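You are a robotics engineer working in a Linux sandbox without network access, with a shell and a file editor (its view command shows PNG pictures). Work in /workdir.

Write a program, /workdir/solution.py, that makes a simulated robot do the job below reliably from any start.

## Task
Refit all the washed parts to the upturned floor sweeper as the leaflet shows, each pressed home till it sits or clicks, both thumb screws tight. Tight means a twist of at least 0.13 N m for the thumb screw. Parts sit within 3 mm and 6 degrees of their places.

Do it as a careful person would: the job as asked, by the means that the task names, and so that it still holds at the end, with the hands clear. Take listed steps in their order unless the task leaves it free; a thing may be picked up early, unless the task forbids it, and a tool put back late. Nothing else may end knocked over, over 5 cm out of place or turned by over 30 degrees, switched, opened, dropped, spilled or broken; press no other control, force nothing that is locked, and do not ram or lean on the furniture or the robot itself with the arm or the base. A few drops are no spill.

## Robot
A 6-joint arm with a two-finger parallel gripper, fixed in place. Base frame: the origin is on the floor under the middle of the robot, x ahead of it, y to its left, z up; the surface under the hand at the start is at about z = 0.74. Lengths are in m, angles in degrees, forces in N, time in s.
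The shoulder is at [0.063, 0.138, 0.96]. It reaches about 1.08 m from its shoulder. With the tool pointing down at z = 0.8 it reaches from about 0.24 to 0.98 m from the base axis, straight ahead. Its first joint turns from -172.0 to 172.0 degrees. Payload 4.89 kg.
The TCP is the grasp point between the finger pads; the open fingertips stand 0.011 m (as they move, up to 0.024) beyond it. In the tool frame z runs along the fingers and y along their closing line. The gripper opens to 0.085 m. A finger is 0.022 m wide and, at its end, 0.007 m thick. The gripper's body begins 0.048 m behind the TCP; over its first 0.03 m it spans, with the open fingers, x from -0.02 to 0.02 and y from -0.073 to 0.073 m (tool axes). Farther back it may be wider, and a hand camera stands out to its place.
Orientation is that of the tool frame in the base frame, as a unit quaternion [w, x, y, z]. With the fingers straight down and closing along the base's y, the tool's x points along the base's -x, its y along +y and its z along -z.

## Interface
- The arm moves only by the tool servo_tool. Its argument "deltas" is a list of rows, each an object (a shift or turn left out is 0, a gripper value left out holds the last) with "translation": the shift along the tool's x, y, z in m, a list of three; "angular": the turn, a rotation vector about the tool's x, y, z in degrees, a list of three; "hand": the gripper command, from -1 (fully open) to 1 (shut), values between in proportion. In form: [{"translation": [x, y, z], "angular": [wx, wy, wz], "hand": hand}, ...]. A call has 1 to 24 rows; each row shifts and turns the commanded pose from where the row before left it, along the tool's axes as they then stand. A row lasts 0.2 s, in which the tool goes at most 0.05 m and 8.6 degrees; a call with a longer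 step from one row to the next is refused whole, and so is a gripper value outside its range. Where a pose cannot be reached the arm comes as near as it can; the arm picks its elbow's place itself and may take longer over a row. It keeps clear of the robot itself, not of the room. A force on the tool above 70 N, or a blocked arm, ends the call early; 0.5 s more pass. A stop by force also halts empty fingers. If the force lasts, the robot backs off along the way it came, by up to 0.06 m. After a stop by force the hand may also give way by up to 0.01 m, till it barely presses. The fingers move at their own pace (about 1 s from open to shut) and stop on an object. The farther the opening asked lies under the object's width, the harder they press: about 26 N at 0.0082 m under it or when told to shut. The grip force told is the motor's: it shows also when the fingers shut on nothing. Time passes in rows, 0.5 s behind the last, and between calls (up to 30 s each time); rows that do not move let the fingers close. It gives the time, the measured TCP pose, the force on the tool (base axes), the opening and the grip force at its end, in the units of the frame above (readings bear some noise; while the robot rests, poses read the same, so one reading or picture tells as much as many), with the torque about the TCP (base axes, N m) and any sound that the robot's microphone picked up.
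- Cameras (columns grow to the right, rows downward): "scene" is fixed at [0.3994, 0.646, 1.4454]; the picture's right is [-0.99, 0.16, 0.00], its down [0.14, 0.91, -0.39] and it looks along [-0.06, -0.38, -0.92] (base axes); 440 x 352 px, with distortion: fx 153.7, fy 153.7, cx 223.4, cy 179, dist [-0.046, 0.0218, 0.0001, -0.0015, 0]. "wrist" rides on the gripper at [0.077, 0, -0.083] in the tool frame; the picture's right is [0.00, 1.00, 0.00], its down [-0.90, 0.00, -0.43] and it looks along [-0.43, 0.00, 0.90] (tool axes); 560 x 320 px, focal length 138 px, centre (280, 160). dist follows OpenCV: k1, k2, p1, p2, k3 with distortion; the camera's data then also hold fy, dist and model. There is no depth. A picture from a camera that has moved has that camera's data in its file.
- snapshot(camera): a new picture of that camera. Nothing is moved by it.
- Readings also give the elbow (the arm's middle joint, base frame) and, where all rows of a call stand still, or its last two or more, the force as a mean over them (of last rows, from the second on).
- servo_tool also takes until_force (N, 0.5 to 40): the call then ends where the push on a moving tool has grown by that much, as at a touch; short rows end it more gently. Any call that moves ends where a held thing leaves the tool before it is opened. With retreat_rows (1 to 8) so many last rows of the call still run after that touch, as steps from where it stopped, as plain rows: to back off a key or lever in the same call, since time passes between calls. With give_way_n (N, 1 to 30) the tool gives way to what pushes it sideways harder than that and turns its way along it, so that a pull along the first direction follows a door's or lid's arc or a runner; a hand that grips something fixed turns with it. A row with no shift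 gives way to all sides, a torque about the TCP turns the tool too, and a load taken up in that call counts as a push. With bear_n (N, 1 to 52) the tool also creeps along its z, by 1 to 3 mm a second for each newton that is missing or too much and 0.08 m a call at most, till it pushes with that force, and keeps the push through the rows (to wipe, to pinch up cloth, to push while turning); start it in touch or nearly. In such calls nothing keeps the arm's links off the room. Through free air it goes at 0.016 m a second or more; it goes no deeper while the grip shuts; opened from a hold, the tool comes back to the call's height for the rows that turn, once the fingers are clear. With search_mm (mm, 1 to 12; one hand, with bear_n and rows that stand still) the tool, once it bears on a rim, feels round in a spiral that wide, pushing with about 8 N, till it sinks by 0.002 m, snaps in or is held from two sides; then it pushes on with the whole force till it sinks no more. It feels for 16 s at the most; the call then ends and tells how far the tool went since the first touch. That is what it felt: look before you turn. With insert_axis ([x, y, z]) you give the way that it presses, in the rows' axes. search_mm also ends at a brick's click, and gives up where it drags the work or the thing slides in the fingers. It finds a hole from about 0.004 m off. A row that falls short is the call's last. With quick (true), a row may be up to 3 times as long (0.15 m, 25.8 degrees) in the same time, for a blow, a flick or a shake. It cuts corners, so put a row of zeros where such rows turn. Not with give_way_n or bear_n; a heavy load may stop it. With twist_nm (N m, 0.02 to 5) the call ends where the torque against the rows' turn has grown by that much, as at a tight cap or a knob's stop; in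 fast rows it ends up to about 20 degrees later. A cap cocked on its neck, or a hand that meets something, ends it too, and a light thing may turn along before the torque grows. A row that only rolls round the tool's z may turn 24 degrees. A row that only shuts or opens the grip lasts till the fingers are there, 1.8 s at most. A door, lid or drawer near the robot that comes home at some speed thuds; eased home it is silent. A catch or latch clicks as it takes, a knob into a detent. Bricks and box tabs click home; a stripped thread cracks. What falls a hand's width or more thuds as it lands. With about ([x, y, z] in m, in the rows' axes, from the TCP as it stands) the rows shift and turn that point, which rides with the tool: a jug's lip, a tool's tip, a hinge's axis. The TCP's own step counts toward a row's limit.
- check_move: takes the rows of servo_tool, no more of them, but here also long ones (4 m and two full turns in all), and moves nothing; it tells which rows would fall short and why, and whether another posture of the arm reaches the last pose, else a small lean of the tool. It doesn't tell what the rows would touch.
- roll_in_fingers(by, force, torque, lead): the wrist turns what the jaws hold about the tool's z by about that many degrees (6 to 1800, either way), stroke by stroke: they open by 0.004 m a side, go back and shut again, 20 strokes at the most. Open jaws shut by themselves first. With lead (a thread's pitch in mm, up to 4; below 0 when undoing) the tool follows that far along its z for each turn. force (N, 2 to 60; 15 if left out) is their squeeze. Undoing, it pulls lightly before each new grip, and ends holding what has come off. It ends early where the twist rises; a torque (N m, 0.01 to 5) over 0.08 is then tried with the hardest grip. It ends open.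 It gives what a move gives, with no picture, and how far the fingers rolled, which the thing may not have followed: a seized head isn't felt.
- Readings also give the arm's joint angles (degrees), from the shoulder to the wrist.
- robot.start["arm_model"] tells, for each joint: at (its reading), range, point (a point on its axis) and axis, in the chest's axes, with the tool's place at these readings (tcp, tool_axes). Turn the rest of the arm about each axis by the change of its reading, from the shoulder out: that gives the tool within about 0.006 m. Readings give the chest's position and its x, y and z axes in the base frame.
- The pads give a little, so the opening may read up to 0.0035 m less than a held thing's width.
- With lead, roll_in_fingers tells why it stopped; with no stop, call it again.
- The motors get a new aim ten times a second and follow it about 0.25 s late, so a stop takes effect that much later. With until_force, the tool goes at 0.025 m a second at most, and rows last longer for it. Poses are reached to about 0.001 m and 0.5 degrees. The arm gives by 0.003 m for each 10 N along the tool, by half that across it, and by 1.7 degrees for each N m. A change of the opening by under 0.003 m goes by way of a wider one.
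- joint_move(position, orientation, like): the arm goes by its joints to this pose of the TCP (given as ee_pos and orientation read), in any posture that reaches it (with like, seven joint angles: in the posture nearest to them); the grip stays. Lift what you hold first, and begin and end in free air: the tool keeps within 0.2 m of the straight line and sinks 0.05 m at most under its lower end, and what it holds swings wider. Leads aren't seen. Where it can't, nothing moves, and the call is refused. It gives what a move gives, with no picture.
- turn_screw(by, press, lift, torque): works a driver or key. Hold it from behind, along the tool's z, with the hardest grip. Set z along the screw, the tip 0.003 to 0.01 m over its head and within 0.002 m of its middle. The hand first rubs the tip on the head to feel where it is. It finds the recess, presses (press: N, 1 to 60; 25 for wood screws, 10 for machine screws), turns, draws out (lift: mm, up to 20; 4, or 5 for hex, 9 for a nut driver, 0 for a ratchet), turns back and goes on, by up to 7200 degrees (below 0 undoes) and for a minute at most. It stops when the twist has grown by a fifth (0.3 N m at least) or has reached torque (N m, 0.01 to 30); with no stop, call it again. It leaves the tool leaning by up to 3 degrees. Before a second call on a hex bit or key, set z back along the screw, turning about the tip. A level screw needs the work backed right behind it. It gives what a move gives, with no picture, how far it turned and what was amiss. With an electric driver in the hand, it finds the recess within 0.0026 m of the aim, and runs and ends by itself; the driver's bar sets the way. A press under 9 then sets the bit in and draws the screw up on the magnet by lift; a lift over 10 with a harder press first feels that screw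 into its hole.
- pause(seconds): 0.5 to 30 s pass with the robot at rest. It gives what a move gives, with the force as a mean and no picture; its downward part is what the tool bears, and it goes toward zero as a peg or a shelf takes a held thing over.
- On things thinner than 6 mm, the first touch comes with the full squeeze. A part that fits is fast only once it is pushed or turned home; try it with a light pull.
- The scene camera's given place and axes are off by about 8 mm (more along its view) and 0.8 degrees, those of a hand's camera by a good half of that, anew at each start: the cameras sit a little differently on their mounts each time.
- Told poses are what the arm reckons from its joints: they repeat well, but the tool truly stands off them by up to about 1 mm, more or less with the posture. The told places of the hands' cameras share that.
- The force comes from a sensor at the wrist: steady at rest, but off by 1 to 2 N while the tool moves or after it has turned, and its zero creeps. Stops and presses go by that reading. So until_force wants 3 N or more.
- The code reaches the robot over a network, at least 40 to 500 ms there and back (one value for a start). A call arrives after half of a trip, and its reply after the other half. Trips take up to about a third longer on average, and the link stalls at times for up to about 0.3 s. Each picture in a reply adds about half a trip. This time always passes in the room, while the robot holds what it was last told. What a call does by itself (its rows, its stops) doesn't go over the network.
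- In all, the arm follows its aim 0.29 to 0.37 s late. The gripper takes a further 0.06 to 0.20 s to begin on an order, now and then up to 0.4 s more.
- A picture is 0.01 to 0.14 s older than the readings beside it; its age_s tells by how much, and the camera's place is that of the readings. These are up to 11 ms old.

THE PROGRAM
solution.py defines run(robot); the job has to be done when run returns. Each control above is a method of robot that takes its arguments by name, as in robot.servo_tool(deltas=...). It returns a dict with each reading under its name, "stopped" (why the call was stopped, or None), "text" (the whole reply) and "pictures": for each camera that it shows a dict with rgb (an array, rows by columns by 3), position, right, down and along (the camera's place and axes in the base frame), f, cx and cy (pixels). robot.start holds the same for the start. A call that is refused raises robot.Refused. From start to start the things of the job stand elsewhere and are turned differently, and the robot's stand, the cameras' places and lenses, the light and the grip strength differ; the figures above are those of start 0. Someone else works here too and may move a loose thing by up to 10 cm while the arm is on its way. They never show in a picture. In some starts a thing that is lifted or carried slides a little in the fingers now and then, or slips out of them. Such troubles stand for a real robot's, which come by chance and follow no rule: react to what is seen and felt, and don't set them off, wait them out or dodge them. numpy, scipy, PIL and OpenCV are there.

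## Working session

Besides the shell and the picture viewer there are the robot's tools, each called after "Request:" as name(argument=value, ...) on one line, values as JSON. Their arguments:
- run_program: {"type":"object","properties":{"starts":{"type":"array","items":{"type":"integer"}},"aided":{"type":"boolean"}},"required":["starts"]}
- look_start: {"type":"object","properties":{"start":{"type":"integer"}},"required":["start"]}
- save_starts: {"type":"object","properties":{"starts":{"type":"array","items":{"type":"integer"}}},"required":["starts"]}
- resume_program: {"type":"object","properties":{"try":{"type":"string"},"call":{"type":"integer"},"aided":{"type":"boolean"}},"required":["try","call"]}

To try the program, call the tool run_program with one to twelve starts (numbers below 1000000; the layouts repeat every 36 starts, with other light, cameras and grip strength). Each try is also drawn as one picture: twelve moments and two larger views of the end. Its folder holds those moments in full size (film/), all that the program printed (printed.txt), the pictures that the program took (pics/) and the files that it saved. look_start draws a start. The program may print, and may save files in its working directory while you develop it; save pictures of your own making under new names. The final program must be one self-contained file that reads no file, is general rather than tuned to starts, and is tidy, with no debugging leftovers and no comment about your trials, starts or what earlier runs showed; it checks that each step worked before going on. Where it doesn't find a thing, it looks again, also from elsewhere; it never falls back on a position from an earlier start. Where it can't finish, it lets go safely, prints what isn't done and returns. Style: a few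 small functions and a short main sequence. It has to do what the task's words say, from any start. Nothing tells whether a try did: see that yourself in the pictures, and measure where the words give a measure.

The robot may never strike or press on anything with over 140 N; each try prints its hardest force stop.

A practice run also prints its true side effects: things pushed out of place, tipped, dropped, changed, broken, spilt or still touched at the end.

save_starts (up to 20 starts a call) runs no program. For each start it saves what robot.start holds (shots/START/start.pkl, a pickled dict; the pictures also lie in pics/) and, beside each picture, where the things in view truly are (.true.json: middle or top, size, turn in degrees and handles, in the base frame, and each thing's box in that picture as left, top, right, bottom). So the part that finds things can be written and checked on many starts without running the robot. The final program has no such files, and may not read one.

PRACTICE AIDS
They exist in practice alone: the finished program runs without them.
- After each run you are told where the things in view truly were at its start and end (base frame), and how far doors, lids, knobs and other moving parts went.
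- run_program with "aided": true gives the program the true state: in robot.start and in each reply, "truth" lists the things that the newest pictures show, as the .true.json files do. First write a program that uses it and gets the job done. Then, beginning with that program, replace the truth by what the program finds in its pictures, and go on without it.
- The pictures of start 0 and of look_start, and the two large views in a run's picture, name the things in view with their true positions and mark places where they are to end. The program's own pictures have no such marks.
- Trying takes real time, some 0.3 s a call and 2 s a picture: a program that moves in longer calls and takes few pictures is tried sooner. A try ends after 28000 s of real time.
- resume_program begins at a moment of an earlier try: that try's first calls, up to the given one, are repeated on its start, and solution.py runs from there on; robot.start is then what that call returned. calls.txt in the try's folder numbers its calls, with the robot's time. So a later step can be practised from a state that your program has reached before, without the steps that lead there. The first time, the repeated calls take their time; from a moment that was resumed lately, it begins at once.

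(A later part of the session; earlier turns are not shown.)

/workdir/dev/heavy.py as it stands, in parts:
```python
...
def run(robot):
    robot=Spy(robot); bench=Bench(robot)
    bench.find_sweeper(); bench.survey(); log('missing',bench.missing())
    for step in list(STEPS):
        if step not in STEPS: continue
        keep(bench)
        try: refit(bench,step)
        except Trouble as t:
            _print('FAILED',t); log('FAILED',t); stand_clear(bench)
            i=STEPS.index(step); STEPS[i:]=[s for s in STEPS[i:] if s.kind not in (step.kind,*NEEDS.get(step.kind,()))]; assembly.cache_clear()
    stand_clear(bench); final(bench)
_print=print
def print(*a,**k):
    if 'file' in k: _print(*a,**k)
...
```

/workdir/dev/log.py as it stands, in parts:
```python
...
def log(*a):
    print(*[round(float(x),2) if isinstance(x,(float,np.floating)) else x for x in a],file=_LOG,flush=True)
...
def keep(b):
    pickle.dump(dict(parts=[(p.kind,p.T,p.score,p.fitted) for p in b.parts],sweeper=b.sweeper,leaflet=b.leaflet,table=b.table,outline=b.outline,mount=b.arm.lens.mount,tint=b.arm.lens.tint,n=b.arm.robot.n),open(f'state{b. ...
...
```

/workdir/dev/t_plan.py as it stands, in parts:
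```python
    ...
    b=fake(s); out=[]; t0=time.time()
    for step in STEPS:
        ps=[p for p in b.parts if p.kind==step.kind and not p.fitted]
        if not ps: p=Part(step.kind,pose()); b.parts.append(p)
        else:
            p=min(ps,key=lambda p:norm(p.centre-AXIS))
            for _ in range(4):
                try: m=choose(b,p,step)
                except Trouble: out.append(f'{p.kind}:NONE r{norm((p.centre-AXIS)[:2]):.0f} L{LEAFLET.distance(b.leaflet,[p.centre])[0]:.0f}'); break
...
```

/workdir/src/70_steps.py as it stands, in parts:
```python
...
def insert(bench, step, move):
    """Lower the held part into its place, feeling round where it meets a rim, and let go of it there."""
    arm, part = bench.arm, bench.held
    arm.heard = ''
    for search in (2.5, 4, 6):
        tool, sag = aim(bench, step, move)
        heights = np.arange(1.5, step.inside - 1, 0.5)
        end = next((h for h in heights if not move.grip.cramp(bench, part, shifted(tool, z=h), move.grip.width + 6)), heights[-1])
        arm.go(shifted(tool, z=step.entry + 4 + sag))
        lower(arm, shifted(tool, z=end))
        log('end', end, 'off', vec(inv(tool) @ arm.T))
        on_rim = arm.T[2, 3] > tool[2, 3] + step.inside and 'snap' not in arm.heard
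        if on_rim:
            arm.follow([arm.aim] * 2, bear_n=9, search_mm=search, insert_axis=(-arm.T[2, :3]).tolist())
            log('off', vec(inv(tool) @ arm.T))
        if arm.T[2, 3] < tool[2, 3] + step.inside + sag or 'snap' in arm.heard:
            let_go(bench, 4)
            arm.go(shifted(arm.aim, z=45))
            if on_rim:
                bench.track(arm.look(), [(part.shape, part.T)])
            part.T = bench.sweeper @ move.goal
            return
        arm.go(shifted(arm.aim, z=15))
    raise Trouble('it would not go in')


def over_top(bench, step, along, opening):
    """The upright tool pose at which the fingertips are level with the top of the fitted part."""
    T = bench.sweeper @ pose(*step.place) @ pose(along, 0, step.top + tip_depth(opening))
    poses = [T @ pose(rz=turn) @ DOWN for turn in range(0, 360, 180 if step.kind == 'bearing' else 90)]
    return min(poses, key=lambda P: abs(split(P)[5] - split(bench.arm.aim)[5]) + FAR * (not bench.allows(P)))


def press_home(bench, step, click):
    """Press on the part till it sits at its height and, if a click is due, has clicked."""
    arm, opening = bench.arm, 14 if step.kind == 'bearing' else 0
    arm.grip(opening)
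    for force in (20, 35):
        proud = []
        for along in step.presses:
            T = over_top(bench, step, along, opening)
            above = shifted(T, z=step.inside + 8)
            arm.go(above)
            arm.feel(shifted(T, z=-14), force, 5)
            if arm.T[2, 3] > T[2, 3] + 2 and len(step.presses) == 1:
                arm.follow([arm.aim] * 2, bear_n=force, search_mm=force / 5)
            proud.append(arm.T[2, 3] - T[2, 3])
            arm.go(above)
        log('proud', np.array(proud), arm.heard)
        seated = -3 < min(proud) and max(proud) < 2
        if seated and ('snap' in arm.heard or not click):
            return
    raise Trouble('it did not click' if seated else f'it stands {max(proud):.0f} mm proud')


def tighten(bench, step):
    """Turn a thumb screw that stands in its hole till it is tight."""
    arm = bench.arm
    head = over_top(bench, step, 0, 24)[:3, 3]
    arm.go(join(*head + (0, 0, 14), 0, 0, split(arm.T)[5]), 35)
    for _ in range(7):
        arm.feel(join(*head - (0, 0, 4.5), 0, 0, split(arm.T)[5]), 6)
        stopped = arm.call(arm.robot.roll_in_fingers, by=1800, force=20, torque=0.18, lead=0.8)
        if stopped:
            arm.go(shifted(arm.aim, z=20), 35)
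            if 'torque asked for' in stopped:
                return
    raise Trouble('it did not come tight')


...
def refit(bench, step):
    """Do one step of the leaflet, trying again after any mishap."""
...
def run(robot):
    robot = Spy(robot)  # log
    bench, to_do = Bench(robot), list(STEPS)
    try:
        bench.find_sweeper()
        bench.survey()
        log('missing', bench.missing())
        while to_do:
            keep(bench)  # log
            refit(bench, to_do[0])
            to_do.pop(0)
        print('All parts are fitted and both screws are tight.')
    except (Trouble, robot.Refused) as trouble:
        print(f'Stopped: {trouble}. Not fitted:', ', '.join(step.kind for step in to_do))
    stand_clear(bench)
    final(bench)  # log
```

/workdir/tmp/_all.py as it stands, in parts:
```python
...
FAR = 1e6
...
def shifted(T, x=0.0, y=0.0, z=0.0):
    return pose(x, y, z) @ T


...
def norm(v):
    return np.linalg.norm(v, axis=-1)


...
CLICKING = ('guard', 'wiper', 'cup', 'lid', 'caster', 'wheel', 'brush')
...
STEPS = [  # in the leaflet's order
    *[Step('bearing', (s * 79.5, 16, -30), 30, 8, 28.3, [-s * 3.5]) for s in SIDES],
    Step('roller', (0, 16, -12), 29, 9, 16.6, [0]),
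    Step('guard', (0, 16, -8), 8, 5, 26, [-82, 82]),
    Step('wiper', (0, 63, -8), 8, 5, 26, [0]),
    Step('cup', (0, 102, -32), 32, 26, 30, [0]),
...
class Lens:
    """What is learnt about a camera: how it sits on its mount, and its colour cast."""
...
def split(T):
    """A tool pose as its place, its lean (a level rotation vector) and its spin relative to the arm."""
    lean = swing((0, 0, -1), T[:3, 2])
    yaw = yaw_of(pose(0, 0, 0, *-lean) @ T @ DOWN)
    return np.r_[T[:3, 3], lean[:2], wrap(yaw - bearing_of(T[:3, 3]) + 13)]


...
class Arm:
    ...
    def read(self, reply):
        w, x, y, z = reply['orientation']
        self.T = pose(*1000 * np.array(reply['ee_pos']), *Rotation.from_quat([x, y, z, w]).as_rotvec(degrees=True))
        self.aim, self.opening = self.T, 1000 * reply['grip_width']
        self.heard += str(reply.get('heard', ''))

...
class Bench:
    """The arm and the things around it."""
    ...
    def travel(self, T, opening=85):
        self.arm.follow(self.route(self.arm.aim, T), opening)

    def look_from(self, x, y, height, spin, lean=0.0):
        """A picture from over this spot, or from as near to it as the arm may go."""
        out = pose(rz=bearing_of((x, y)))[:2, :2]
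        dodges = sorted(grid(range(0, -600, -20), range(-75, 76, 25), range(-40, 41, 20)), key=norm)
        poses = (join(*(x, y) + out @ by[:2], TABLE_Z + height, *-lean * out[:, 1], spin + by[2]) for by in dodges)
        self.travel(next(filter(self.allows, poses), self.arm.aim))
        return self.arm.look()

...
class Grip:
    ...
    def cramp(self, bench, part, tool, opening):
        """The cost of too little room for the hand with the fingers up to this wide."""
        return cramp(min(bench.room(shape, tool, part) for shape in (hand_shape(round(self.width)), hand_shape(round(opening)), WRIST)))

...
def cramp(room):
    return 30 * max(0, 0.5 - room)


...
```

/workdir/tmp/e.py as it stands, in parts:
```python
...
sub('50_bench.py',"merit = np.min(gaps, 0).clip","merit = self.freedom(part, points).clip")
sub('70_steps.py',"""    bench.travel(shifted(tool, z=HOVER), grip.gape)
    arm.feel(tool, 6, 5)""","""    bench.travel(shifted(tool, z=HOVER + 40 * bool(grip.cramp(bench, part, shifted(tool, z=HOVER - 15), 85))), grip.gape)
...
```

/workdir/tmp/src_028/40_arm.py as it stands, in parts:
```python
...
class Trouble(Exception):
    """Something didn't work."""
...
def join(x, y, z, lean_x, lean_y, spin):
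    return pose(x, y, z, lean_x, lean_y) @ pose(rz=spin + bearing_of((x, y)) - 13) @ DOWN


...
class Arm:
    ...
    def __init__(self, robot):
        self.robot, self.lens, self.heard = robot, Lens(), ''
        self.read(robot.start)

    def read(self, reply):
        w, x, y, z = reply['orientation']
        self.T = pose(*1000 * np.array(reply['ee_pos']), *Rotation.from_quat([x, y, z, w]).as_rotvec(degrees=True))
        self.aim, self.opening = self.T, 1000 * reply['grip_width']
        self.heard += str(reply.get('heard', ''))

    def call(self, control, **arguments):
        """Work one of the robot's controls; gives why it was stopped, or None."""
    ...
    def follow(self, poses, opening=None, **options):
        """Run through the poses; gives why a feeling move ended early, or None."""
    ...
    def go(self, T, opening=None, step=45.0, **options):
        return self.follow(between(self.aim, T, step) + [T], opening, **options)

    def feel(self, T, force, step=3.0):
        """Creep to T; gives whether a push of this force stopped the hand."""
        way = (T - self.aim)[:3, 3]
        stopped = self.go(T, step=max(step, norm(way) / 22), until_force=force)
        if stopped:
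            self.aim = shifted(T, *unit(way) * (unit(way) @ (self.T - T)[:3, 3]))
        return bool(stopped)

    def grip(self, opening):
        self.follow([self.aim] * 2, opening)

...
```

```bash
cd /workdir && python3 - <<'P'
import glob,re,collections
c=collections.defaultdict(collections.Counter)
for f in sorted(glob.glob('/workdir/runs/0[12][0189]_*/log.txt')):
    if not 19<=int(f.split('/')[3][:3])<29: continue
    for seg in open(f).read().split('===== ')[1:]:
        for e in re.findall(r'^end ([\d.]+)',seg,re.M): c[seg.split()[0]][float(e)]+=1
for k,v in c.items(): print(k,sorted(v.items()))
c=collections.defaultdict(collections.Counter)
for f in sorted(glob.glob('/workdir/runs/0[12][0189]_*/log.txt')):
    if not 19<=int(f.split('/')[3][:3])<29: continue
    for seg in open(f).read().split('===== ')[1:]:
        if 'proud' in seg: c[seg.split()[0]][(seg.count('\nproud'),seg.count("'bear_n': 9"),seg.count("'bear_n': 20"),seg.count("'bear_n': 35"))]+=1
for k,v in c.items(): print(k,sorted(v.items()))
P
```

```text
bearing [(1.5, 89), (2.0, 1), (6.0, 1), (6.5, 1)]
roller [(7.5, 46)]
guard [(1.5, 3), (2.0, 15), (2.5, 23), (3.0, 4)]
wiper [(1.5, 43)]
cup [(1.5, 1), (10.0, 1), (10.5, 10), (11.0, 18), (11.5, 11), (12.0, 3)]
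battery [(1.5, 18), (2.0, 13), (2.5, 7), (3.0, 3), (3.5, 1), (4.0, 1), (13.0, 1)]
filter [(1.5, 86), (11.0, 1), (11.5, 2), (12.0, 1)]
lid [(1.5, 41)]
cover [(1.5, 42)]
screw [(1.5, 81), (3.0, 1), (6.0, 1)]
caster [(1.5, 43)]
wheel [(9.5, 2), (14.0, 6), (14.5, 18), (15.0, 15), (15.5, 2), (16.0, 3), (16.5, 6), (17.0, 18), (17.5, 7), (18.0, 4), (18.5, 3)]
brush [(1.5, 85)]
bearing [((1, 0, 0, 0), 82), ((1, 1, 0, 0), 10)]
roller [((1, 0, 0, 0), 46)]
guard [((1, 0, 0, 0), 45)]
wiper [((1, 0, 0, 0), 42), ((1, 1, 0, 0), 1)]
cup [((1, 0, 0, 0), 44)]
battery [((1, 0, 0, 0), 44)]
filter [((1, 0, 0, 0), 74), ((1, 1, 0, 0), 10), ((2, 0, 0, 0), 6)]
lid [((1, 0, 0, 0), 36), ((1, 1, 0, 0), 4), ((2, 1, 1, 1), 1)]
cover [((1, 0, 0, 0), 38), ((1, 1, 0, 0), 4)]
screw [((1, 0, 0, 0), 69), ((1, 1, 0, 0), 13), ((1, 2, 0, 0), 1)]
caster [((1, 0, 0, 0), 39), ((1, 1, 0, 0), 1), ((1, 3, 0, 0), 1)]
wheel [((1, 0, 0, 0), 78), ((1, 1, 0, 0), 6)]
brush [((1, 0, 0, 0), 54), ((1, 1, 0, 0), 28), ((1, 2, 0, 0), 1), ((2, 1, 0, 0), 1)]
```

```bash
cd /workdir && python3 - <<'P'
from dev.sub import *
sub('40_arm.py',"""        self.robot, self.lens, self.heard = robot, Lens(), ''
""","""        self.robot, self.lens, self.heard = robot, Lens(), ''
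        self.latches = 0  # how many hold: each snaps as it takes and pops as it lets go
""")
sub('40_arm.py',"""        self.heard += str(reply.get('heard', ''))
""","""        sounds = str(reply.get('heard', ''))
        self.heard += sounds
        self.latches += sounds.count('snap') - sounds.count('pop')
""")
sub('70_steps.py',"""        heights = np.arange(1.5, step.inside - 1, 0.5)
        end = next((h for h in heights if not move.grip.cramp(bench, part, shifted(tool, z=h), move.grip.width + 6)), heights[-1])
""","""        roomy = (h for h in np.arange(1.2, step.inside, 0.5) if not move.grip.cramp(bench, part, shifted(tool, z=h), move.grip.width + 6))
        end = min(1.33 * next(roomy, FAR), step.inside - 1.4)  # high enough for the opening fingers to unlatch no neighbour
""")
s=open('src/70_steps.py').read()
a=s.index('def press_home'); b=s.index('def tighten')
s=s[:a]+'''def press(bench, step, force):
    """Press on a part in its place with the fingertips; gives whether it sits at its height."""
    arm, opening, proud = bench.arm, 14 if step.kind == 'bearing' else 0, []
    arm.grip(opening)
    for along in step.presses:
        T = over_top(bench, step, along, opening)
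        above = shifted(T, z=step.inside + 8)
        arm.go(above)
        arm.feel(shifted(T, z=-4 - 0.3 * force), force, 1.5)
        if arm.T[2, 3] > T[2, 3] + 2 and len(step.presses) == 1 and force > 10:
            arm.follow([arm.aim] * 2, bear_n=force, search_mm=force / 5)
        proud.append(arm.T[2, 3] - T[2, 3])
        arm.go(above)
    log('proud', np.array(proud), arm.heard, step.kind, force)
    return -3 < min(proud) and max(proud) < 2


def press_home(bench, step, click):
    """Press ever harder till the part sits and, if a click is due, has clicked. Too much force on the lid would unlatch the cup."""
    for force in (10, 16, 22, 24 if step.kind == 'lid' else 40):
        seated = press(bench, step, force)
        if seated and ('snap' in bench.arm.heard or not click):
            return
    raise Trouble('it did not click' if seated else 'it does not sit at its height')


def relatch(bench, done):
    """If a latch has let go, press the parts fitted so far again, the nearest first; gives whether all latches hold."""
    arm, steps = bench.arm, [step for step in done if step.kind in CLICKING]
    for step in 2 * sorted(steps, key=lambda step: norm(np.subtract(step.place, done[-1].place))):
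        with suppress(Trouble):
            if arm.latches < len(steps):
                log('RELATCH', step.kind)
                bench.travel(shifted(over_top(bench, step, step.presses[0], 0), z=20), 0)
                press(bench, step, 20)
    all_hold, arm.latches = arm.latches >= len(steps), len(steps)
    return all_hold


'''+s[b:]
s=s.replace('''    bench, to_do = Bench(robot), list(STEPS)
''','''    bench, done, latched = Bench(robot), [], True
''').replace('''        while to_do:
            keep(bench)  # log
            refit(bench, to_do[0])
            to_do.pop(0)
        print('All parts are fitted and both screws are tight.')
''','''        for step in STEPS:
            keep(bench)  # log
            refit(bench, step)
            done.append(step)
            latched &= relatch(bench, done)
        print('All parts are in place and both screws are tight.', 'All latches hold.' if latched else 'A latch has let go and is not fast.')
''').replace("for step in to_do))","for step in STEPS[len(done):]))")
open('src/70_steps.py','w').write(s)
s=open('dev/heavy.py').read().replace("try: refit(bench,step)","try: refit(bench,step); relatch(bench,STEPS[:STEPS.index(step)+1]) or _print('UNLATCHED',step.kind)")
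open('dev/heavy.py','w').write(s)
P
cat > dev/screwcheck.py <<'P'
QUICK=False; DROP=0.0
_final=final
def final(b):
    _final(b); arm=b.arm
    if sum(p.fitted for p in b.parts)<18: return
    def yaws(): b.look_from(*b.sweeper[:2,3],170,13); return [t['yaw'] for t in arm.robot.truth if t['name']=='thumb screw']
    y0=yaws()
    for step in [s for s in STEPS if s.kind=='screw']:
        head=over_top(b,step,0,24)[:3,3]; b.travel(join(*head+(0,0,14),0,0,split(arm.T)[5]),33)
        arm.feel(join(*head-(0,0,4.5),0,0,split(arm.T)[5]),6)
        arm.call(arm.robot.roll_in_fingers,by=90,force=20,torque=0.13,lead=0.8); arm.go(shifted(arm.aim,z=30),33)
    print('screw yaws',y0,yaws())
P
grep -h "roll_" runs/021_start6[0-2]/log.txt | cut -c1-420 | head -8; bash build.sh dev/log.py dev/screwcheck.py; rm -rf tmp/src_038; cp -r src tmp/src_038
```

```text
  #277 roll_ 0 {'by': 1800, 'force': 20, 'torque': 0.18, 'lead': 0.8} p [443.5 471.1 842. ] F [ 0.3 -3.9 -1.7] w 35.1 g 0.0  {'fingers rolled': 1100.0, 'strokes': 7}
  #279 roll_ 0 {'by': 1800, 'force': 20, 'torque': 0.18, 'lead': 0.8} p [442.6 470.4 841.7] F [0.6 0.2 0.6] w 34.8 g 0.1  {'fingers rolled': 900.0, 'strokes': 6}
  #281 roll_ 0 {'by': 1800, 'force': 20, 'torque': 0.18, 'lead': 0.8} p [443.4 470.5 844.5] F [-1.1  2.8  1.3] w 35.1 g 0.1 the twist at the wrist rose to the torque asked for {'fingers rolled': 227.0, 'strokes': 4}
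  #305 roll_ 0 {'by': 1800, 'force': 20, 'torque': 0.18, 'lead': 0.8} p [538.3 383.6 842.9] F [ 0.7 -3.5 -1.5] w 35.1 g 0.0  {'fingers rolled': 1110.0, 'strokes': 7}
  #307 roll_ 0 {'by': 1800, 'force': 20, 'torque': 0.18, 'lead': 0.8} p [538.4 384.3 843.4] F [ 0.2  0.4 -0.2] w 35.1 g 0.1  {'fingers rolled': 900.0, 'strokes': 6}
  #309 roll_ 0 {'by': 1800, 'force': 20, 'torque': 0.18, 'lead': 0.8} p [537.3 384.3 844.6] F [0.1 0.3 1. ] w 34.8 g 0.0 the twist at the wrist rose to the torque asked for {'fingers rolled': 128.0, 'strokes': 3}
  #262 roll_ 0 {'by': 1800, 'force': 20, 'torque': 0.18, 'lead': 0.8} p [447.3 382.8 841.6] F [ 2.   1.3 -0.8] w 35.2 g 0.1  {'fingers rolled': 1040.0, 'strokes': 7}
  #264 roll_ 0 {'by': 1800, 'force': 20, 'torque': 0.18, 'lead': 0.8} p [447.3 382.6 842.1] F [ 0.2 -0.1 -0.1] w 35.2 g 0.0  {'fingers rolled': 900.0, 'strokes': 6}
```

Request:
run_program(starts=[102,103,104,105,106,107,108,109,110,111,112,113], aided=true)

```text
start 102: the program ran to its end; ended at 1528 s after 480 calls; force stops 0; side effects: none; picture: runs/038_start102/film.png
truly, at the start (base frame, m): floor sweeper body middle [0.505, 0.419, 0.776], turned -48.0 degrees; roller bearing middle [0.469, 0.724, 0.754], turned -156.0 degrees; roller bearing middle [0.413, 0.864, 0.754], turned -59.0 degrees; brush roller middle [0.069, 0.672, 0.757], turned 88.0 degrees; battery pack middle [0.192, 0.76, 0.758], turned 89.0 degrees; battery cover middle [0.314, 0.603, 0.747], turned -49.0 degrees; pleated filter middle [0.873, 0.334, 0.757], turned 32.0 degrees; pleated filter middle [0.395, 0.638, 0.757], turned -148.0 degrees; wheel unit middle [0.607, 0.213, 0.769], turned 33.0 degrees; corner brush middle [0.362, 0.734, 0.751], turned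 -73.0 degrees; thumb screw middle [0.312, 0.889, 0.756], turned -70.0 degrees; wheel unit middle [0.775, 0.191, 0.769], turned 135.0 degrees; corner brush middle [0.952, 0.408, 0.751], turned 6.0 degrees; thumb screw middle [0.25, 0.618, 0.752], turned -88.0 degrees; roller guard middle [0.775, 0.019, 0.753], turned 117.0 degrees; wiper strip middle [0.598, 0.138, 0.753], turned -45.0 degrees
truly, at the end (base frame, m): floor sweeper body middle [0.502, 0.422, 0.776], turned -48.0 degrees; brush roller middle [0.514, 0.433, 0.79], turned -48.0 degrees; battery cover middle [0.457, 0.38, 0.809], turned 133.0 degrees; wheel unit middle [0.435, 0.52, 0.804], turned 132.0 degrees; corner brush middle [0.362, 0.408, 0.813], turned -48.0 degrees; thumb screw middle [0.5, 0.333, 0.809], turned -45.0 degrees; wheel unit middle [0.594, 0.345, 0.804], turned 133.0 degrees; corner brush middle [0.487, 0.286, 0.813], turned 72.0 degrees; thumb screw middle [0.413, 0.427, 0.809], turned -39.0 degrees; roller guard middle [0.514, 0.432, 0.807], turned 132.0 degrees; wiper strip middle [0.549, 0.464, 0.807], turned -48.0 degrees; front caster middle [0.413, 0.34, 0.811], turned 132.0 degrees; dust cup middle [0.578, 0.49, 0.792], turned 132.0 degrees; dust cup lid middle [0.578, 0.491, 0.818], turned 133.0 degrees; leaflet middle [0.722, 0.611, 0.873], turned -42.0 degrees; roller holder middle [0.222, 0.547, 0.753], turned -45.0 degrees
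All parts are in place and both screws are tight. All latches hold.
screw yaws [-42.0, -38.0] [-45.0, -39.0]

start 103: the program ran to its end; ended at 1642 s after 493 calls; force stops 0; side effects: none; picture: runs/038_start103/film.png
truly, at the start (base frame, m): floor sweeper body middle [0.607, 0.151, 0.776], turned -89.0 degrees; roller bearing middle [0.641, 0.336, 0.754], turned 6.0 degrees; roller bearing middle [0.627, 0.447, 0.754], turned 77.0 degrees; brush roller middle [0.488, 0.452, 0.762], turned -94.0 degrees; battery pack middle [0.733, 0.358, 0.758], turned -92.0 degrees; battery cover middle [0.566, 0.432, 0.747], turned -88.0 degrees; pleated filter middle [0.755, -0.342, 0.757], turned -21.0 degrees; pleated filter middle [0.691, 0.575, 0.757], turned 157.0 degrees; wheel unit middle [0.891, -0.269, 0.769], turned -51.0 degrees; corner brush middle [0.546, 0.641, 0.751], turned -112.0 degrees; thumb screw middle [0.625, 0.488, 0.756], turned -173.0 degrees; wheel unit middle [0.578, -0.085, 0.769], turned -124.0 degrees; corner brush middle [0.737, -0.258, 0.751], turned -92.0 degrees; thumb screw middle [0.42, 0.209, 0.756], turned -125.0 degrees; roller guard middle [0.467, -0.119, 0.753], turned -92.0 degrees; wiper strip middle [0.536, -0.333, 0.753], turned 39.0 degrees
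truly, at the end (base frame, m): floor sweeper body middle [0.604, 0.153, 0.776], turned -91.0 degrees; brush roller middle [0.62, 0.153, 0.79], turned -91.0 degrees; battery cover middle [0.543, 0.154, 0.809], turned -91.0 degrees; wheel unit middle [0.619, 0.035, 0.804], turned -91.0 degrees; corner brush middle [0.501, 0.076, 0.813], turned 151.0 degrees; thumb screw middle [0.542, 0.09, 0.809], turned 17.0 degrees; wheel unit middle [0.622, 0.271, 0.804], turned -91.0 degrees; corner brush middle [0.492, 0.238, 0.813], turned -91.0 degrees; thumb screw middle [0.543, 0.218, 0.809], turned 162.0 degrees; roller guard middle [0.62, 0.153, 0.807], turned 89.0 degrees; wiper strip middle [0.667, 0.153, 0.807], turned 89.0 degrees; front caster middle [0.483, 0.154, 0.811], turned -90.0 degrees; dust cup middle [0.706, 0.152, 0.792], turned -90.0 degrees; dust cup lid middle [0.707, 0.152, 0.818], turned -91.0 degrees; leaflet middle [0.898, 0.147, 0.873], turned -95.0 degrees; roller holder middle [0.471, 0.453, 0.753], turned -94.0 degrees
bearing: the fingers missed it
All parts are in place and both screws are tight. All latches hold.
screw yaws [16.0, 163.0] [17.0, 162.0]

start 104: the program ran to its end; ended at 1525 s after 429 calls; force stops 0; side effects: none; picture: runs/038_start104/film.png
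truly, at the start (base frame, m): floor sweeper body middle [0.45, 0.453, 0.776], turned -48.0 degrees; roller bearing middle [0.424, 0.886, 0.754], turned -36.0 degrees; roller bearing middle [0.266, 0.747, 0.754], turned -175.0 degrees; brush roller middle [0.155, 0.605, 0.762], turned -41.0 degrees; battery pack middle [0.459, 0.807, 0.758], turned -7.0 degrees; battery cover middle [0.26, 0.628, 0.747], turned -58.0 degrees; pleated filter middle [0.901, 0.158, 0.757], turned 144.0 degrees; pleated filter middle [0.186, 0.753, 0.757], turned 36.0 degrees; wheel unit middle [0.705, 0.367, 0.769], turned -88.0 degrees; corner brush middle [0.372, 0.739, 0.751], turned -69.0 degrees; thumb screw middle [0.271, 0.818, 0.756], turned -98.0 degrees; wheel unit middle [0.613, 0.297, 0.769], turned -105.0 degrees; corner brush middle [0.809, 0.275, 0.751], turned -123.0 degrees; thumb screw middle [0.112, 0.736, 0.756], turned -141.0 degrees; roller guard middle [0.651, 0.109, 0.753], turned 153.0 degrees; wiper strip middle [0.685, 0.198, 0.753], turned -46.0 degrees
truly, at the end (base frame, m): floor sweeper body middle [0.449, 0.453, 0.776], turned -48.0 degrees; brush roller middle [0.461, 0.464, 0.79], turned 132.0 degrees; battery cover middle [0.402, 0.411, 0.809], turned 132.0 degrees; wheel unit middle [0.54, 0.376, 0.804], turned -48.0 degrees; corner brush middle [0.421, 0.315, 0.813], turned -48.0 degrees; thumb screw middle [0.446, 0.364, 0.809], turned -138.0 degrees; wheel unit middle [0.381, 0.551, 0.804], turned -48.0 degrees; corner brush middle [0.309, 0.439, 0.813], turned -45.0 degrees; thumb screw middle [0.36, 0.459, 0.809], turned -87.0 degrees; roller guard middle [0.461, 0.464, 0.807], turned 132.0 degrees; wiper strip middle [0.495, 0.495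, 0.807], turned -48.0 degrees; front caster middle [0.359, 0.372, 0.811], turned -47.0 degrees; dust cup middle [0.524, 0.522, 0.792], turned 132.0 degrees; dust cup lid middle [0.524, 0.522, 0.818], turned -48.0 degrees; leaflet middle [0.733, 0.643, 0.873], turned -51.0 degrees; roller holder middle [0.144, 0.592, 0.753], turned -41.0 degrees
All parts are in place and both screws are tight. All latches hold.
screw yaws [-135.0, -85.0] [-138.0, -87.0]

start 105: the program ran to its end; ended at 1715 s after 548 calls; force stops 0; side effects: none; picture: runs/038_start105/film.png
truly, at the start (base frame, m): floor sweeper body middle [0.375, 0.437, 0.776], turned -42.0 degrees; roller bearing middle [0.269, 0.607, 0.754], turned 157.0 degrees; roller bearing middle [0.222, 0.819, 0.754], turned -57.0 degrees; brush roller middle [0.128, 0.595, 0.762], turned -45.0 degrees; battery pack middle [0.333, 0.777, 0.758], turned -172.0 degrees; battery cover middle [0.155, 0.664, 0.747], turned 136.0 degrees; pleated filter middle [0.604, 0.047, 0.757], turned 97.0 degrees; pleated filter middle [0.252, 0.954, 0.757], turned -97.0 degrees; wheel unit middle [0.803, 0.361, 0.769], turned -139.0 degrees; corner brush middle [0.225, 0.73, 0.751], turned -46.0 degrees; thumb screw middle [0.294, 0.71, 0.756], turned -37.0 degrees; wheel unit middle [0.611, 0.392, 0.769], turned -44.0 degrees; corner brush middle [0.658, 0.321, 0.751], turned -85.0 degrees; thumb screw middle [0.14, 0.467, 0.756], turned -142.0 degrees; roller guard middle [0.522, 0.187, 0.753], turned -41.0 degrees; wiper strip middle [0.735, 0.12, 0.753], turned 155.0 degrees
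truly, at the end (base frame, m): floor sweeper body middle [0.375, 0.437, 0.776], turned -42.0 degrees; brush roller middle [0.385, 0.449, 0.79], turned 138.0 degrees; battery cover middle [0.332, 0.39, 0.809], turned 138.0 degrees; wheel unit middle [0.473, 0.369, 0.804], turned -42.0 degrees; corner brush middle [0.362, 0.296, 0.813], turned -41.0 degrees; thumb screw middle [0.381, 0.348, 0.809], turned 4.0 degrees; wheel unit middle [0.298, 0.528, 0.804], turned -42.0 degrees; corner brush middle [0.237, 0.409, 0.813], turned -42.0 degrees; thumb screw middle [0.286, 0.433, 0.809], turned -107.0 degrees; roller guard middle [0.386, 0.448, 0.807], turned -42.0 degrees; wiper strip middle [0.417, 0.483, 0.807], turned 137.0 degrees; front caster middle [0.294, 0.347, 0.811], turned 138.0 degrees; dust cup middle [0.443, 0.512, 0.792], turned -42.0 degrees; dust cup lid middle [0.442, 0.512, 0.818], turned 138.0 degrees; roller holder middle [0.116, 0.583, 0.753], turned -45.0 degrees; leaflet middle [0.634, 0.664, 0.873], turned -45.0 degrees
bearing: the fingers missed it
cover: something is in the way of the fingers
cover: something is in the way of the fingers
All parts are in place and both screws are tight. A latch has let go and is not fast.
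screw yaws [5.0, -105.0] [4.0, -107.0]

start 106: the program ran to its end; ended at 1390 s after 433 calls; force stops 0; side effects: none; picture: runs/038_start106/film.png
truly, at the start (base frame, m): floor sweeper body middle [0.352, 0.402, 0.776], turned -41.0 degrees; roller bearing middle [0.121, 0.727, 0.754], turned 133.0 degrees; roller bearing middle [0.058, 0.482, 0.754], turned 55.0 degrees; brush roller middle [0.074, 0.595, 0.762], turned -45.0 degrees; battery pack middle [0.116, 0.886, 0.758], turned 74.0 degrees; battery cover middle [0.169, 0.608, 0.747], turned -45.0 degrees; pleated filter middle [0.723, 0.434, 0.757], turned -55.0 degrees; pleated filter middle [0.244, 0.717, 0.757], turned -14.0 degrees; wheel unit middle [0.56, 0.289, 0.769], turned 33.0 degrees; corner brush middle [0.286, 0.643, 0.751], turned -54.0 degrees; thumb screw middle [0.127, 0.456, 0.756], turned 97.0 degrees; wheel unit middle [0.857, 0.234, 0.769], turned -35.0 degrees; corner brush middle [0.741, 0.307, 0.751], turned -140.0 degrees; thumb screw middle [-0.045, 0.581, 0.756], turned -153.0 degrees; roller guard middle [0.463, 0.122, 0.753], turned -41.0 degrees; wiper strip middle [0.506, 0.204, 0.753], turned -42.0 degrees
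truly, at the end (base frame, m): floor sweeper body middle [0.352, 0.403, 0.776], turned -41.0 degrees; brush roller middle [0.362, 0.415, 0.79], turned 139.0 degrees; battery cover middle [0.311, 0.357, 0.809], turned 140.0 degrees; wheel unit middle [0.274, 0.493, 0.804], turned 138.0 degrees; corner brush middle [0.214, 0.374, 0.813], turned -41.0 degrees; thumb screw middle [0.263, 0.399, 0.809], turned 52.0 degrees; wheel unit middle [0.451, 0.338, 0.804], turned -42.0 degrees; corner brush middle [0.342, 0.275, 0.813], turned -159.0 degrees; thumb screw middle [0.359, 0.315, 0.809], turned 102.0 degrees; roller guard middle [0.362, 0.415, 0.807], turned 139.0 degrees; wiper strip middle [0.393, 0.451, 0.807], turned -41.0 degrees; front caster middle [0.272, 0.312, 0.811], turned -41.0 degrees; dust cup middle [0.419, 0.48, 0.792], turned 139.0 degrees; dust cup lid middle [0.419, 0.48, 0.818], turned -41.0 degrees; leaflet middle [0.534, 0.685, 0.873], turned -52.0 degrees; roller holder middle [0.062, 0.584, 0.753], turned -45.0 degrees
guard: it slipped out of the fingers
All parts are in place and both screws are tight. All latches hold.
screw yaws [53.0, 104.0] [52.0, 102.0]

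start 107: the program ran to its end; ended at 1368 s after 434 calls; force stops 0; side effects: none; picture: runs/038_start107/film.png
truly, at the start (base frame, m): floor sweeper body middle [0.509, 0.351, 0.776], turned -44.0 degrees; roller bearing middle [0.336, 0.675, 0.754], turned -63.0 degrees; roller bearing middle [0.414, 0.576, 0.754], turned -68.0 degrees; brush roller middle [0.235, 0.491, 0.762], turned -47.0 degrees; battery pack middle [0.354, 0.867, 0.758], turned -141.0 degrees; battery cover middle [0.345, 0.55, 0.747], turned -44.0 degrees; pleated filter middle [0.837, 0.038, 0.757], turned 141.0 degrees; pleated filter middle [0.26, 0.763, 0.757], turned 4.0 degrees; wheel unit middle [0.812, 0.244, 0.769], turned -136.0 degrees; corner brush middle [0.22, 0.66, 0.751], turned 73.0 degrees; thumb screw middle [0.068, 0.619, 0.756], turned 96.0 degrees; wheel unit middle [0.728, 0.282, 0.769], turned -45.0 degrees; thumb screw middle [0.107, 0.581, 0.756], turned -170.0 degrees; roller guard middle [0.694, -0.029, 0.753], turned 127.0 degrees; wiper strip middle [0.66, 0.133, 0.753], turned -34.0 degrees; front caster middle [0.32, 0.795, 0.761], turned 131.0 degrees
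truly, at the end (base frame, m): floor sweeper body middle [0.508, 0.351, 0.776], turned -44.0 degrees; brush roller middle [0.519, 0.362, 0.79], turned 136.0 degrees; battery cover middle [0.465, 0.307, 0.809], turned 136.0 degrees; wheel unit middle [0.604, 0.281, 0.804], turned -45.0 degrees; corner brush middle [0.381, 0.332, 0.813], turned 77.0 degrees; thumb screw middle [0.511, 0.262, 0.809], turned 67.0 degrees; wheel unit middle [0.434, 0.445, 0.804], turned -44.0 degrees; corner brush middle [0.502, 0.215, 0.813], turned 75.0 degrees; thumb screw middle [0.419, 0.351, 0.809], turned -158.0 degrees; roller guard middle [0.519, 0.363, 0.807], turned 136.0 degrees; wiper strip middle [0.552, 0.397, 0.807], turned -44.0 degrees; front caster middle [0.424, 0.264, 0.811], turned 136.0 degrees; dust cup middle [0.579, 0.425, 0.792], turned -44.0 degrees; dust cup lid middle [0.579, 0.425, 0.818], turned 136.0 degrees; leaflet middle [0.724, 0.544, 0.873], turned -52.0 degrees; roller holder middle [0.223, 0.48, 0.753], turned -47.0 degrees
All parts are in place and both screws are tight. All latches hold.
screw yaws [68.0, -156.0] [67.0, -158.0]

start 108: the program ran to its end; ended at 1285 s after 411 calls; force stops 0; side effects: none; picture: runs/038_start108/film.png
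truly, at the start (base frame, m): floor sweeper body middle [0.395, 0.452, 0.776], turned -45.0 degrees; roller bearing middle [0.108, 0.483, 0.754], turned 17.0 degrees; roller bearing middle [0.323, 0.695, 0.754], turned -75.0 degrees; brush roller middle [0.134, 0.603, 0.762], turned -44.0 degrees; battery pack middle [0.212, 0.679, 0.758], turned -6.0 degrees; battery cover middle [-0.026, 0.747, 0.747], turned 59.0 degrees; pleated filter middle [0.808, 0.18, 0.757], turned 146.0 degrees; pleated filter middle [0.358, 0.765, 0.757], turned -115.0 degrees; wheel unit middle [0.633, 0.37, 0.769], turned 76.0 degrees; corner brush middle [0.21, 0.869, 0.751], turned 175.0 degrees; thumb screw middle [0.177, 0.482, 0.756], turned -47.0 degrees; wheel unit middle [0.811, 0.421, 0.769], turned -101.0 degrees; corner brush middle [0.742, 0.223, 0.751], turned -117.0 degrees; thumb screw middle [0.17, 0.758, 0.756], turned -179.0 degrees; roller guard middle [0.514, 0.138, 0.753], turned -40.0 degrees; wiper strip middle [0.695, 0.275, 0.753], turned -145.0 degrees
truly, at the end (base frame, m): floor sweeper body middle [0.393, 0.451, 0.776], turned -45.0 degrees; brush roller middle [0.403, 0.463, 0.79], turned 135.0 degrees; battery cover middle [0.349, 0.408, 0.809], turned -45.0 degrees; wheel unit middle [0.322, 0.546, 0.804], turned 135.0 degrees; corner brush middle [0.384, 0.315, 0.813], turned 75.0 degrees; thumb screw middle [0.304, 0.453, 0.809], turned -179.0 degrees; wheel unit middle [0.488, 0.379, 0.804], turned -45.0 degrees; corner brush middle [0.254, 0.432, 0.813], turned -45.0 degrees; thumb screw middle [0.394, 0.362, 0.809], turned 162.0 degrees; roller guard middle [0.405, 0.463, 0.807], turned -45.0 degrees; wiper strip middle [0.438, 0.496,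 0.807], turned 134.0 degrees; front caster middle [0.307, 0.366, 0.811], turned 135.0 degrees; dust cup middle [0.466, 0.523, 0.792], turned 135.0 degrees; dust cup lid middle [0.465, 0.523, 0.818], turned -45.0 degrees; leaflet middle [0.651, 0.653, 0.873], turned -45.0 degrees; roller holder middle [0.122, 0.59, 0.753], turned -44.0 degrees
All parts are in place and both screws are tight. All latches hold.
screw yaws [-177.0, 163.0] [-179.0, 162.0]

start 109: the program ran to its end; ended at 1514 s after 465 calls; force stops 0; side effects: none; picture: runs/038_start109/film.png
truly, at the start (base frame, m): floor sweeper body middle [0.394, 0.401, 0.776], turned -43.0 degrees; roller bearing middle [0.447, 0.856, 0.754], turned 102.0 degrees; roller bearing middle [0.364, 0.823, 0.754], turned 119.0 degrees; brush roller middle [0.16, 0.556, 0.762], turned -45.0 degrees; battery pack middle [0.329, 0.889, 0.758], turned -120.0 degrees; battery cover middle [0.228, 0.605, 0.747], turned -51.0 degrees; pleated filter middle [0.709, 0.109, 0.757], turned 124.0 degrees; pleated filter middle [0.038, 0.662, 0.757], turned -46.0 degrees; wheel unit middle [0.724, 0.3, 0.769], turned -42.0 degrees; corner brush middle [0.228, 0.864, 0.751], turned -46.0 degrees; thumb screw middle [0.238, 0.74, 0.756], turned -120.0 degrees; wheel unit middle [0.789, 0.423, 0.769], turned -54.0 degrees; corner brush middle [0.898, 0.302, 0.751], turned -103.0 degrees; thumb screw middle [0.262, 0.656, 0.756], turned -117.0 degrees; roller guard middle [0.601, 0.083, 0.753], turned 127.0 degrees; wiper strip middle [0.567, 0.231, 0.753], turned -44.0 degrees
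truly, at the end (base frame, m): floor sweeper body middle [0.393, 0.401, 0.776], turned -44.0 degrees; brush roller middle [0.403, 0.412, 0.79], turned 137.0 degrees; battery cover middle [0.349, 0.356, 0.809], turned 136.0 degrees; wheel unit middle [0.318, 0.494, 0.804], turned -43.0 degrees; corner brush middle [0.254, 0.377, 0.813], turned -44.0 degrees; thumb screw middle [0.397, 0.312, 0.809], turned -162.0 degrees; wheel unit middle [0.489, 0.331, 0.804], turned -44.0 degrees; corner brush middle [0.376, 0.261, 0.813], turned -44.0 degrees; thumb screw middle [0.304, 0.4, 0.809], turned -147.0 degrees; roller guard middle [0.404, 0.413, 0.807], turned 136.0 degrees; wiper strip middle [0.436, 0.447, 0.807], turned -44.0 degrees; front caster middle [0.31, 0.313, 0.811], turned 137.0 degrees; dust cup middle [0.463, 0.475, 0.792], turned 137.0 degrees; dust cup lid middle [0.463, 0.475, 0.818], turned -44.0 degrees; roller holder middle [0.148, 0.544, 0.753], turned -46.0 degrees; leaflet middle [0.634, 0.647, 0.873], turned -33.0 degrees
filter: the fingers missed it
All parts are in place and both screws are tight. All latches hold.
screw yaws [-159.0, -145.0] [-162.0, -147.0]

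start 110: the program ran to its end; ended at 1315 s after 419 calls; force stops 0; side effects: none; picture: runs/038_start110/film.png
truly, at the start (base frame, m): floor sweeper body middle [0.395, 0.452, 0.776], turned -45.0 degrees; roller bearing middle [0.271, 0.863, 0.754], turned -119.0 degrees; roller bearing middle [0.256, 0.806, 0.754], turned 162.0 degrees; brush roller middle [0.124, 0.593, 0.762], turned -53.0 degrees; battery pack middle [0.2, 0.768, 0.758], turned -29.0 degrees; battery cover middle [0.223, 0.623, 0.747], turned -44.0 degrees; pleated filter middle [0.429, 0.205, 0.757], turned 115.0 degrees; pleated filter middle [-0.036, 0.72, 0.757], turned 59.0 degrees; wheel unit middle [0.717, 0.178, 0.769], turned 43.0 degrees; corner brush middle [0.286, 0.692, 0.751], turned 41.0 degrees; thumb screw middle [0.344, 0.666, 0.756], turned -59.0 degrees; wheel unit middle [0.656, 0.41, 0.769], turned -130.0 degrees; corner brush middle [0.708, 0.333, 0.751], turned -121.0 degrees; thumb screw middle [0.278, 0.308, 0.756], turned 21.0 degrees; roller guard middle [0.555, 0.117, 0.753], turned -45.0 degrees; wiper strip middle [0.562, 0.209, 0.753], turned -57.0 degrees
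truly, at the end (base frame, m): floor sweeper body middle [0.396, 0.451, 0.776], turned -45.0 degrees; brush roller middle [0.407, 0.461, 0.79], turned 135.0 degrees; battery cover middle [0.352, 0.407, 0.809], turned 136.0 degrees; wheel unit middle [0.323, 0.545, 0.804], turned 136.0 degrees; corner brush middle [0.269, 0.432, 0.813], turned 71.0 degrees; thumb screw middle [0.398, 0.361, 0.809], turned -10.0 degrees; wheel unit middle [0.492, 0.379, 0.804], turned -44.0 degrees; corner brush middle [0.377, 0.311, 0.813], turned -44.0 degrees; thumb screw middle [0.307, 0.451, 0.809], turned 27.0 degrees; roller guard middle [0.407, 0.462, 0.807], turned -45.0 degrees; wiper strip middle [0.44, 0.495, 0.807], turned -45.0 degrees; front caster middle [0.311, 0.364, 0.811], turned 136.0 degrees; dust cup middle [0.468, 0.523, 0.792], turned 135.0 degrees; dust cup lid middle [0.468, 0.524, 0.818], turned -45.0 degrees; leaflet middle [0.561, 0.712, 0.873], turned -48.0 degrees; roller holder middle [0.111, 0.583, 0.753], turned -53.0 degrees
All parts are in place and both screws are tight. All latches hold.
screw yaws [-9.0, 31.0] [-10.0, 27.0]

start 111: the program ran to its end; ended at 1514 s after 464 calls; force stops 0; side effects: none; picture: runs/038_start111/film.png
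truly, at the start (base frame, m): floor sweeper body middle [0.434, 0.494, 0.776], turned -44.0 degrees; roller bearing middle [0.073, 0.78, 0.754], turned -120.0 degrees; roller bearing middle [0.34, 0.757, 0.754], turned 108.0 degrees; brush roller middle [0.15, 0.651, 0.762], turned -44.0 degrees; battery pack middle [0.42, 0.912, 0.758], turned 147.0 degrees; battery cover middle [0.236, 0.665, 0.747], turned -48.0 degrees; pleated filter middle [0.908, 0.225, 0.757], turned 4.0 degrees; pleated filter middle [0.2, 0.884, 0.757], turned -14.0 degrees; wheel unit middle [0.74, 0.317, 0.769], turned -32.0 degrees; corner brush middle [0.255, 0.792, 0.751], turned -52.0 degrees; thumb screw middle [0.125, 0.545, 0.756], turned 116.0 degrees; wheel unit middle [0.668, 0.405, 0.769], turned -44.0 degrees; corner brush middle [0.866, 0.481, 0.751], turned 140.0 degrees; thumb screw middle [0.213, 0.454, 0.756], turned -130.0 degrees; roller guard middle [0.534, 0.208, 0.753], turned -51.0 degrees; wiper strip middle [0.671, 0.197, 0.753], turned -47.0 degrees
truly, at the end (base frame, m): floor sweeper body middle [0.433, 0.494, 0.776], turned -44.0 degrees; brush roller middle [0.445, 0.506, 0.79], turned 136.0 degrees; battery cover middle [0.39, 0.45, 0.809], turned 136.0 degrees; wheel unit middle [0.53, 0.424, 0.804], turned -44.0 degrees; corner brush middle [0.294, 0.471, 0.813], turned -44.0 degrees; thumb screw middle [0.437, 0.405, 0.809], turned 121.0 degrees; wheel unit middle [0.359, 0.587, 0.804], turned -43.0 degrees; corner brush middle [0.419, 0.366, 0.813], turned -164.0 degrees; thumb screw middle [0.344, 0.494, 0.809], turned -88.0 degrees; roller guard middle [0.444, 0.506, 0.807], turned -44.0 degrees; wiper strip middle [0.477, 0.54, 0.807],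 turned -44.0 degrees; front caster middle [0.35, 0.407, 0.811], turned -43.0 degrees; dust cup middle [0.504, 0.568, 0.792], turned -44.0 degrees; dust cup lid middle [0.504, 0.568, 0.818], turned -44.0 degrees; leaflet middle [0.631, 0.731, 0.873], turned -47.0 degrees; roller holder middle [0.138, 0.639, 0.753], turned -45.0 degrees
bearing: the fingers missed it
All parts are in place and both screws are tight. All latches hold.
screw yaws [123.0, -88.0] [121.0, -88.0]

start 112: the program ran to its end; ended at 1357 s after 426 calls; force stops 0; side effects: none; picture: runs/038_start112/film.png
truly, at the start (base frame, m): floor sweeper body middle [0.446, 0.343, 0.776], turned -43.0 degrees; roller bearing middle [0.273, 0.459, 0.754], turned -124.0 degrees; roller bearing middle [0.343, 0.665, 0.754], turned 29.0 degrees; brush roller middle [0.175, 0.463, 0.762], turned -49.0 degrees; battery pack middle [0.381, 0.59, 0.758], turned -33.0 degrees; battery cover middle [0.35, 0.758, 0.747], turned -138.0 degrees; pleated filter middle [0.739, 0.139, 0.757], turned 131.0 degrees; pleated filter middle [0.233, 0.677, 0.757], turned 171.0 degrees; wheel unit middle [0.713, 0.077, 0.769], turned 45.0 degrees; corner brush middle [0.27, 0.559, 0.751], turned -28.0 degrees; thumb screw middle [0.312, 0.479, 0.756], turned 26.0 degrees; wheel unit middle [0.724, 0.283, 0.769], turned -154.0 degrees; corner brush middle [0.801, -0.002, 0.751], turned -56.0 degrees; thumb screw middle [0.337, 0.185, 0.756], turned 78.0 degrees; roller guard middle [0.54, 0.036, 0.753], turned -45.0 degrees; wiper strip middle [0.605, 0.093, 0.753], turned 143.0 degrees
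truly, at the end (base frame, m): floor sweeper body middle [0.439, 0.344, 0.776], turned -44.0 degrees; brush roller middle [0.451, 0.355, 0.79], turned 136.0 degrees; battery cover middle [0.396, 0.301, 0.809], turned 136.0 degrees; wheel unit middle [0.366, 0.438, 0.804], turned 135.0 degrees; corner brush middle [0.3, 0.322, 0.813], turned -45.0 degrees; thumb screw middle [0.442, 0.255, 0.809], turned 35.0 degrees; wheel unit middle [0.535, 0.273, 0.804], turned -44.0 degrees; corner brush middle [0.42, 0.205, 0.813], turned -44.0 degrees; thumb screw middle [0.35, 0.345, 0.809], turned -12.0 degrees; roller guard middle [0.451, 0.356, 0.807], turned -44.0 degrees; wiper strip middle [0.483, 0.389, 0.807], turned 136.0 degrees; front caster middle [0.355, 0.258, 0.811], turned 136.0 degrees; dust cup middle [0.511, 0.417, 0.792], turned -44.0 degrees; dust cup lid middle [0.511, 0.417, 0.818], turned 135.0 degrees; leaflet middle [0.633, 0.582, 0.873], turned -46.0 degrees; roller holder middle [0.163, 0.452, 0.753], turned -49.0 degrees
All parts are in place and both screws are tight. All latches hold.
screw yaws [33.0, -7.0] [35.0, -12.0]

start 113: the program ran to its end; ended at 1210 s after 378 calls; force stops 0; side effects: none; picture: runs/038_start113/film.png
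truly, at the start (base frame, m): floor sweeper body middle [0.44, 0.401, 0.776], turned -45.0 degrees; roller bearing middle [0.325, 0.8, 0.754], turned 34.0 degrees; roller bearing middle [0.417, 0.698, 0.754], turned -178.0 degrees; brush roller middle [0.123, 0.789, 0.757], turned -28.0 degrees; battery pack middle [0.36, 0.892, 0.758], turned 144.0 degrees; battery cover middle [0.248, 0.592, 0.747], turned -48.0 degrees; pleated filter middle [0.525, 0.158, 0.757], turned -44.0 degrees; pleated filter middle [0.402, 0.78, 0.757], turned 178.0 degrees; wheel unit middle [0.733, 0.216, 0.769], turned -116.0 degrees; corner brush middle [0.277, 0.683, 0.751], turned -62.0 degrees; thumb screw middle [0.203, 0.435, 0.756], turned -91.0 degrees; wheel unit middle [0.676, 0.322, 0.769], turned -61.0 degrees; corner brush middle [0.774, 0.291, 0.751], turned -79.0 degrees; thumb screw middle [0.178, 0.523, 0.76], turned -140.0 degrees; roller guard middle [0.612, 0.044, 0.753], turned 133.0 degrees; wiper strip middle [0.573, 0.212, 0.753], turned -50.0 degrees
truly, at the end (base frame, m): floor sweeper body middle [0.44, 0.401, 0.776], turned -45.0 degrees; roller bearing middle [0.508, 0.356, 0.786], turned 135.0 degrees; roller bearing middle [0.395, 0.468, 0.786], turned 135.0 degrees; brush roller middle [0.452, 0.412, 0.79], turned 135.0 degrees; battery pack middle [0.36, 0.892, 0.758], turned 144.0 degrees; battery cover middle [0.248, 0.592, 0.747], turned -48.0 degrees; pleated filter middle [0.525, 0.158, 0.757], turned -44.0 degrees; pleated filter middle [0.402, 0.78, 0.757], turned 178.0 degrees; wheel unit middle [0.733, 0.216, 0.769], turned -116.0 degrees; corner brush middle [0.277, 0.683, 0.751], turned -62.0 degrees; thumb screw middle [0.203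, 0.435, 0.756], turned -91.0 degrees; wheel unit middle [0.676, 0.322, 0.769], turned -61.0 degrees; thumb screw middle [0.178, 0.523, 0.76], turned -140.0 degrees; roller guard middle [0.688, -0.013, 0.753], turned 90.0 degrees; wiper strip middle [0.573, 0.212, 0.753], turned -50.0 degrees; front caster middle [0.223, 0.799, 0.761], turned 34.0 degrees
guard: it slipped out of the fingers
Stopped: the guard could not be fitted. Not fitted: guard, wiper, cup, battery, filter, filter, lid, cover, screw, screw, caster, wheel, wheel, brush, brush
```

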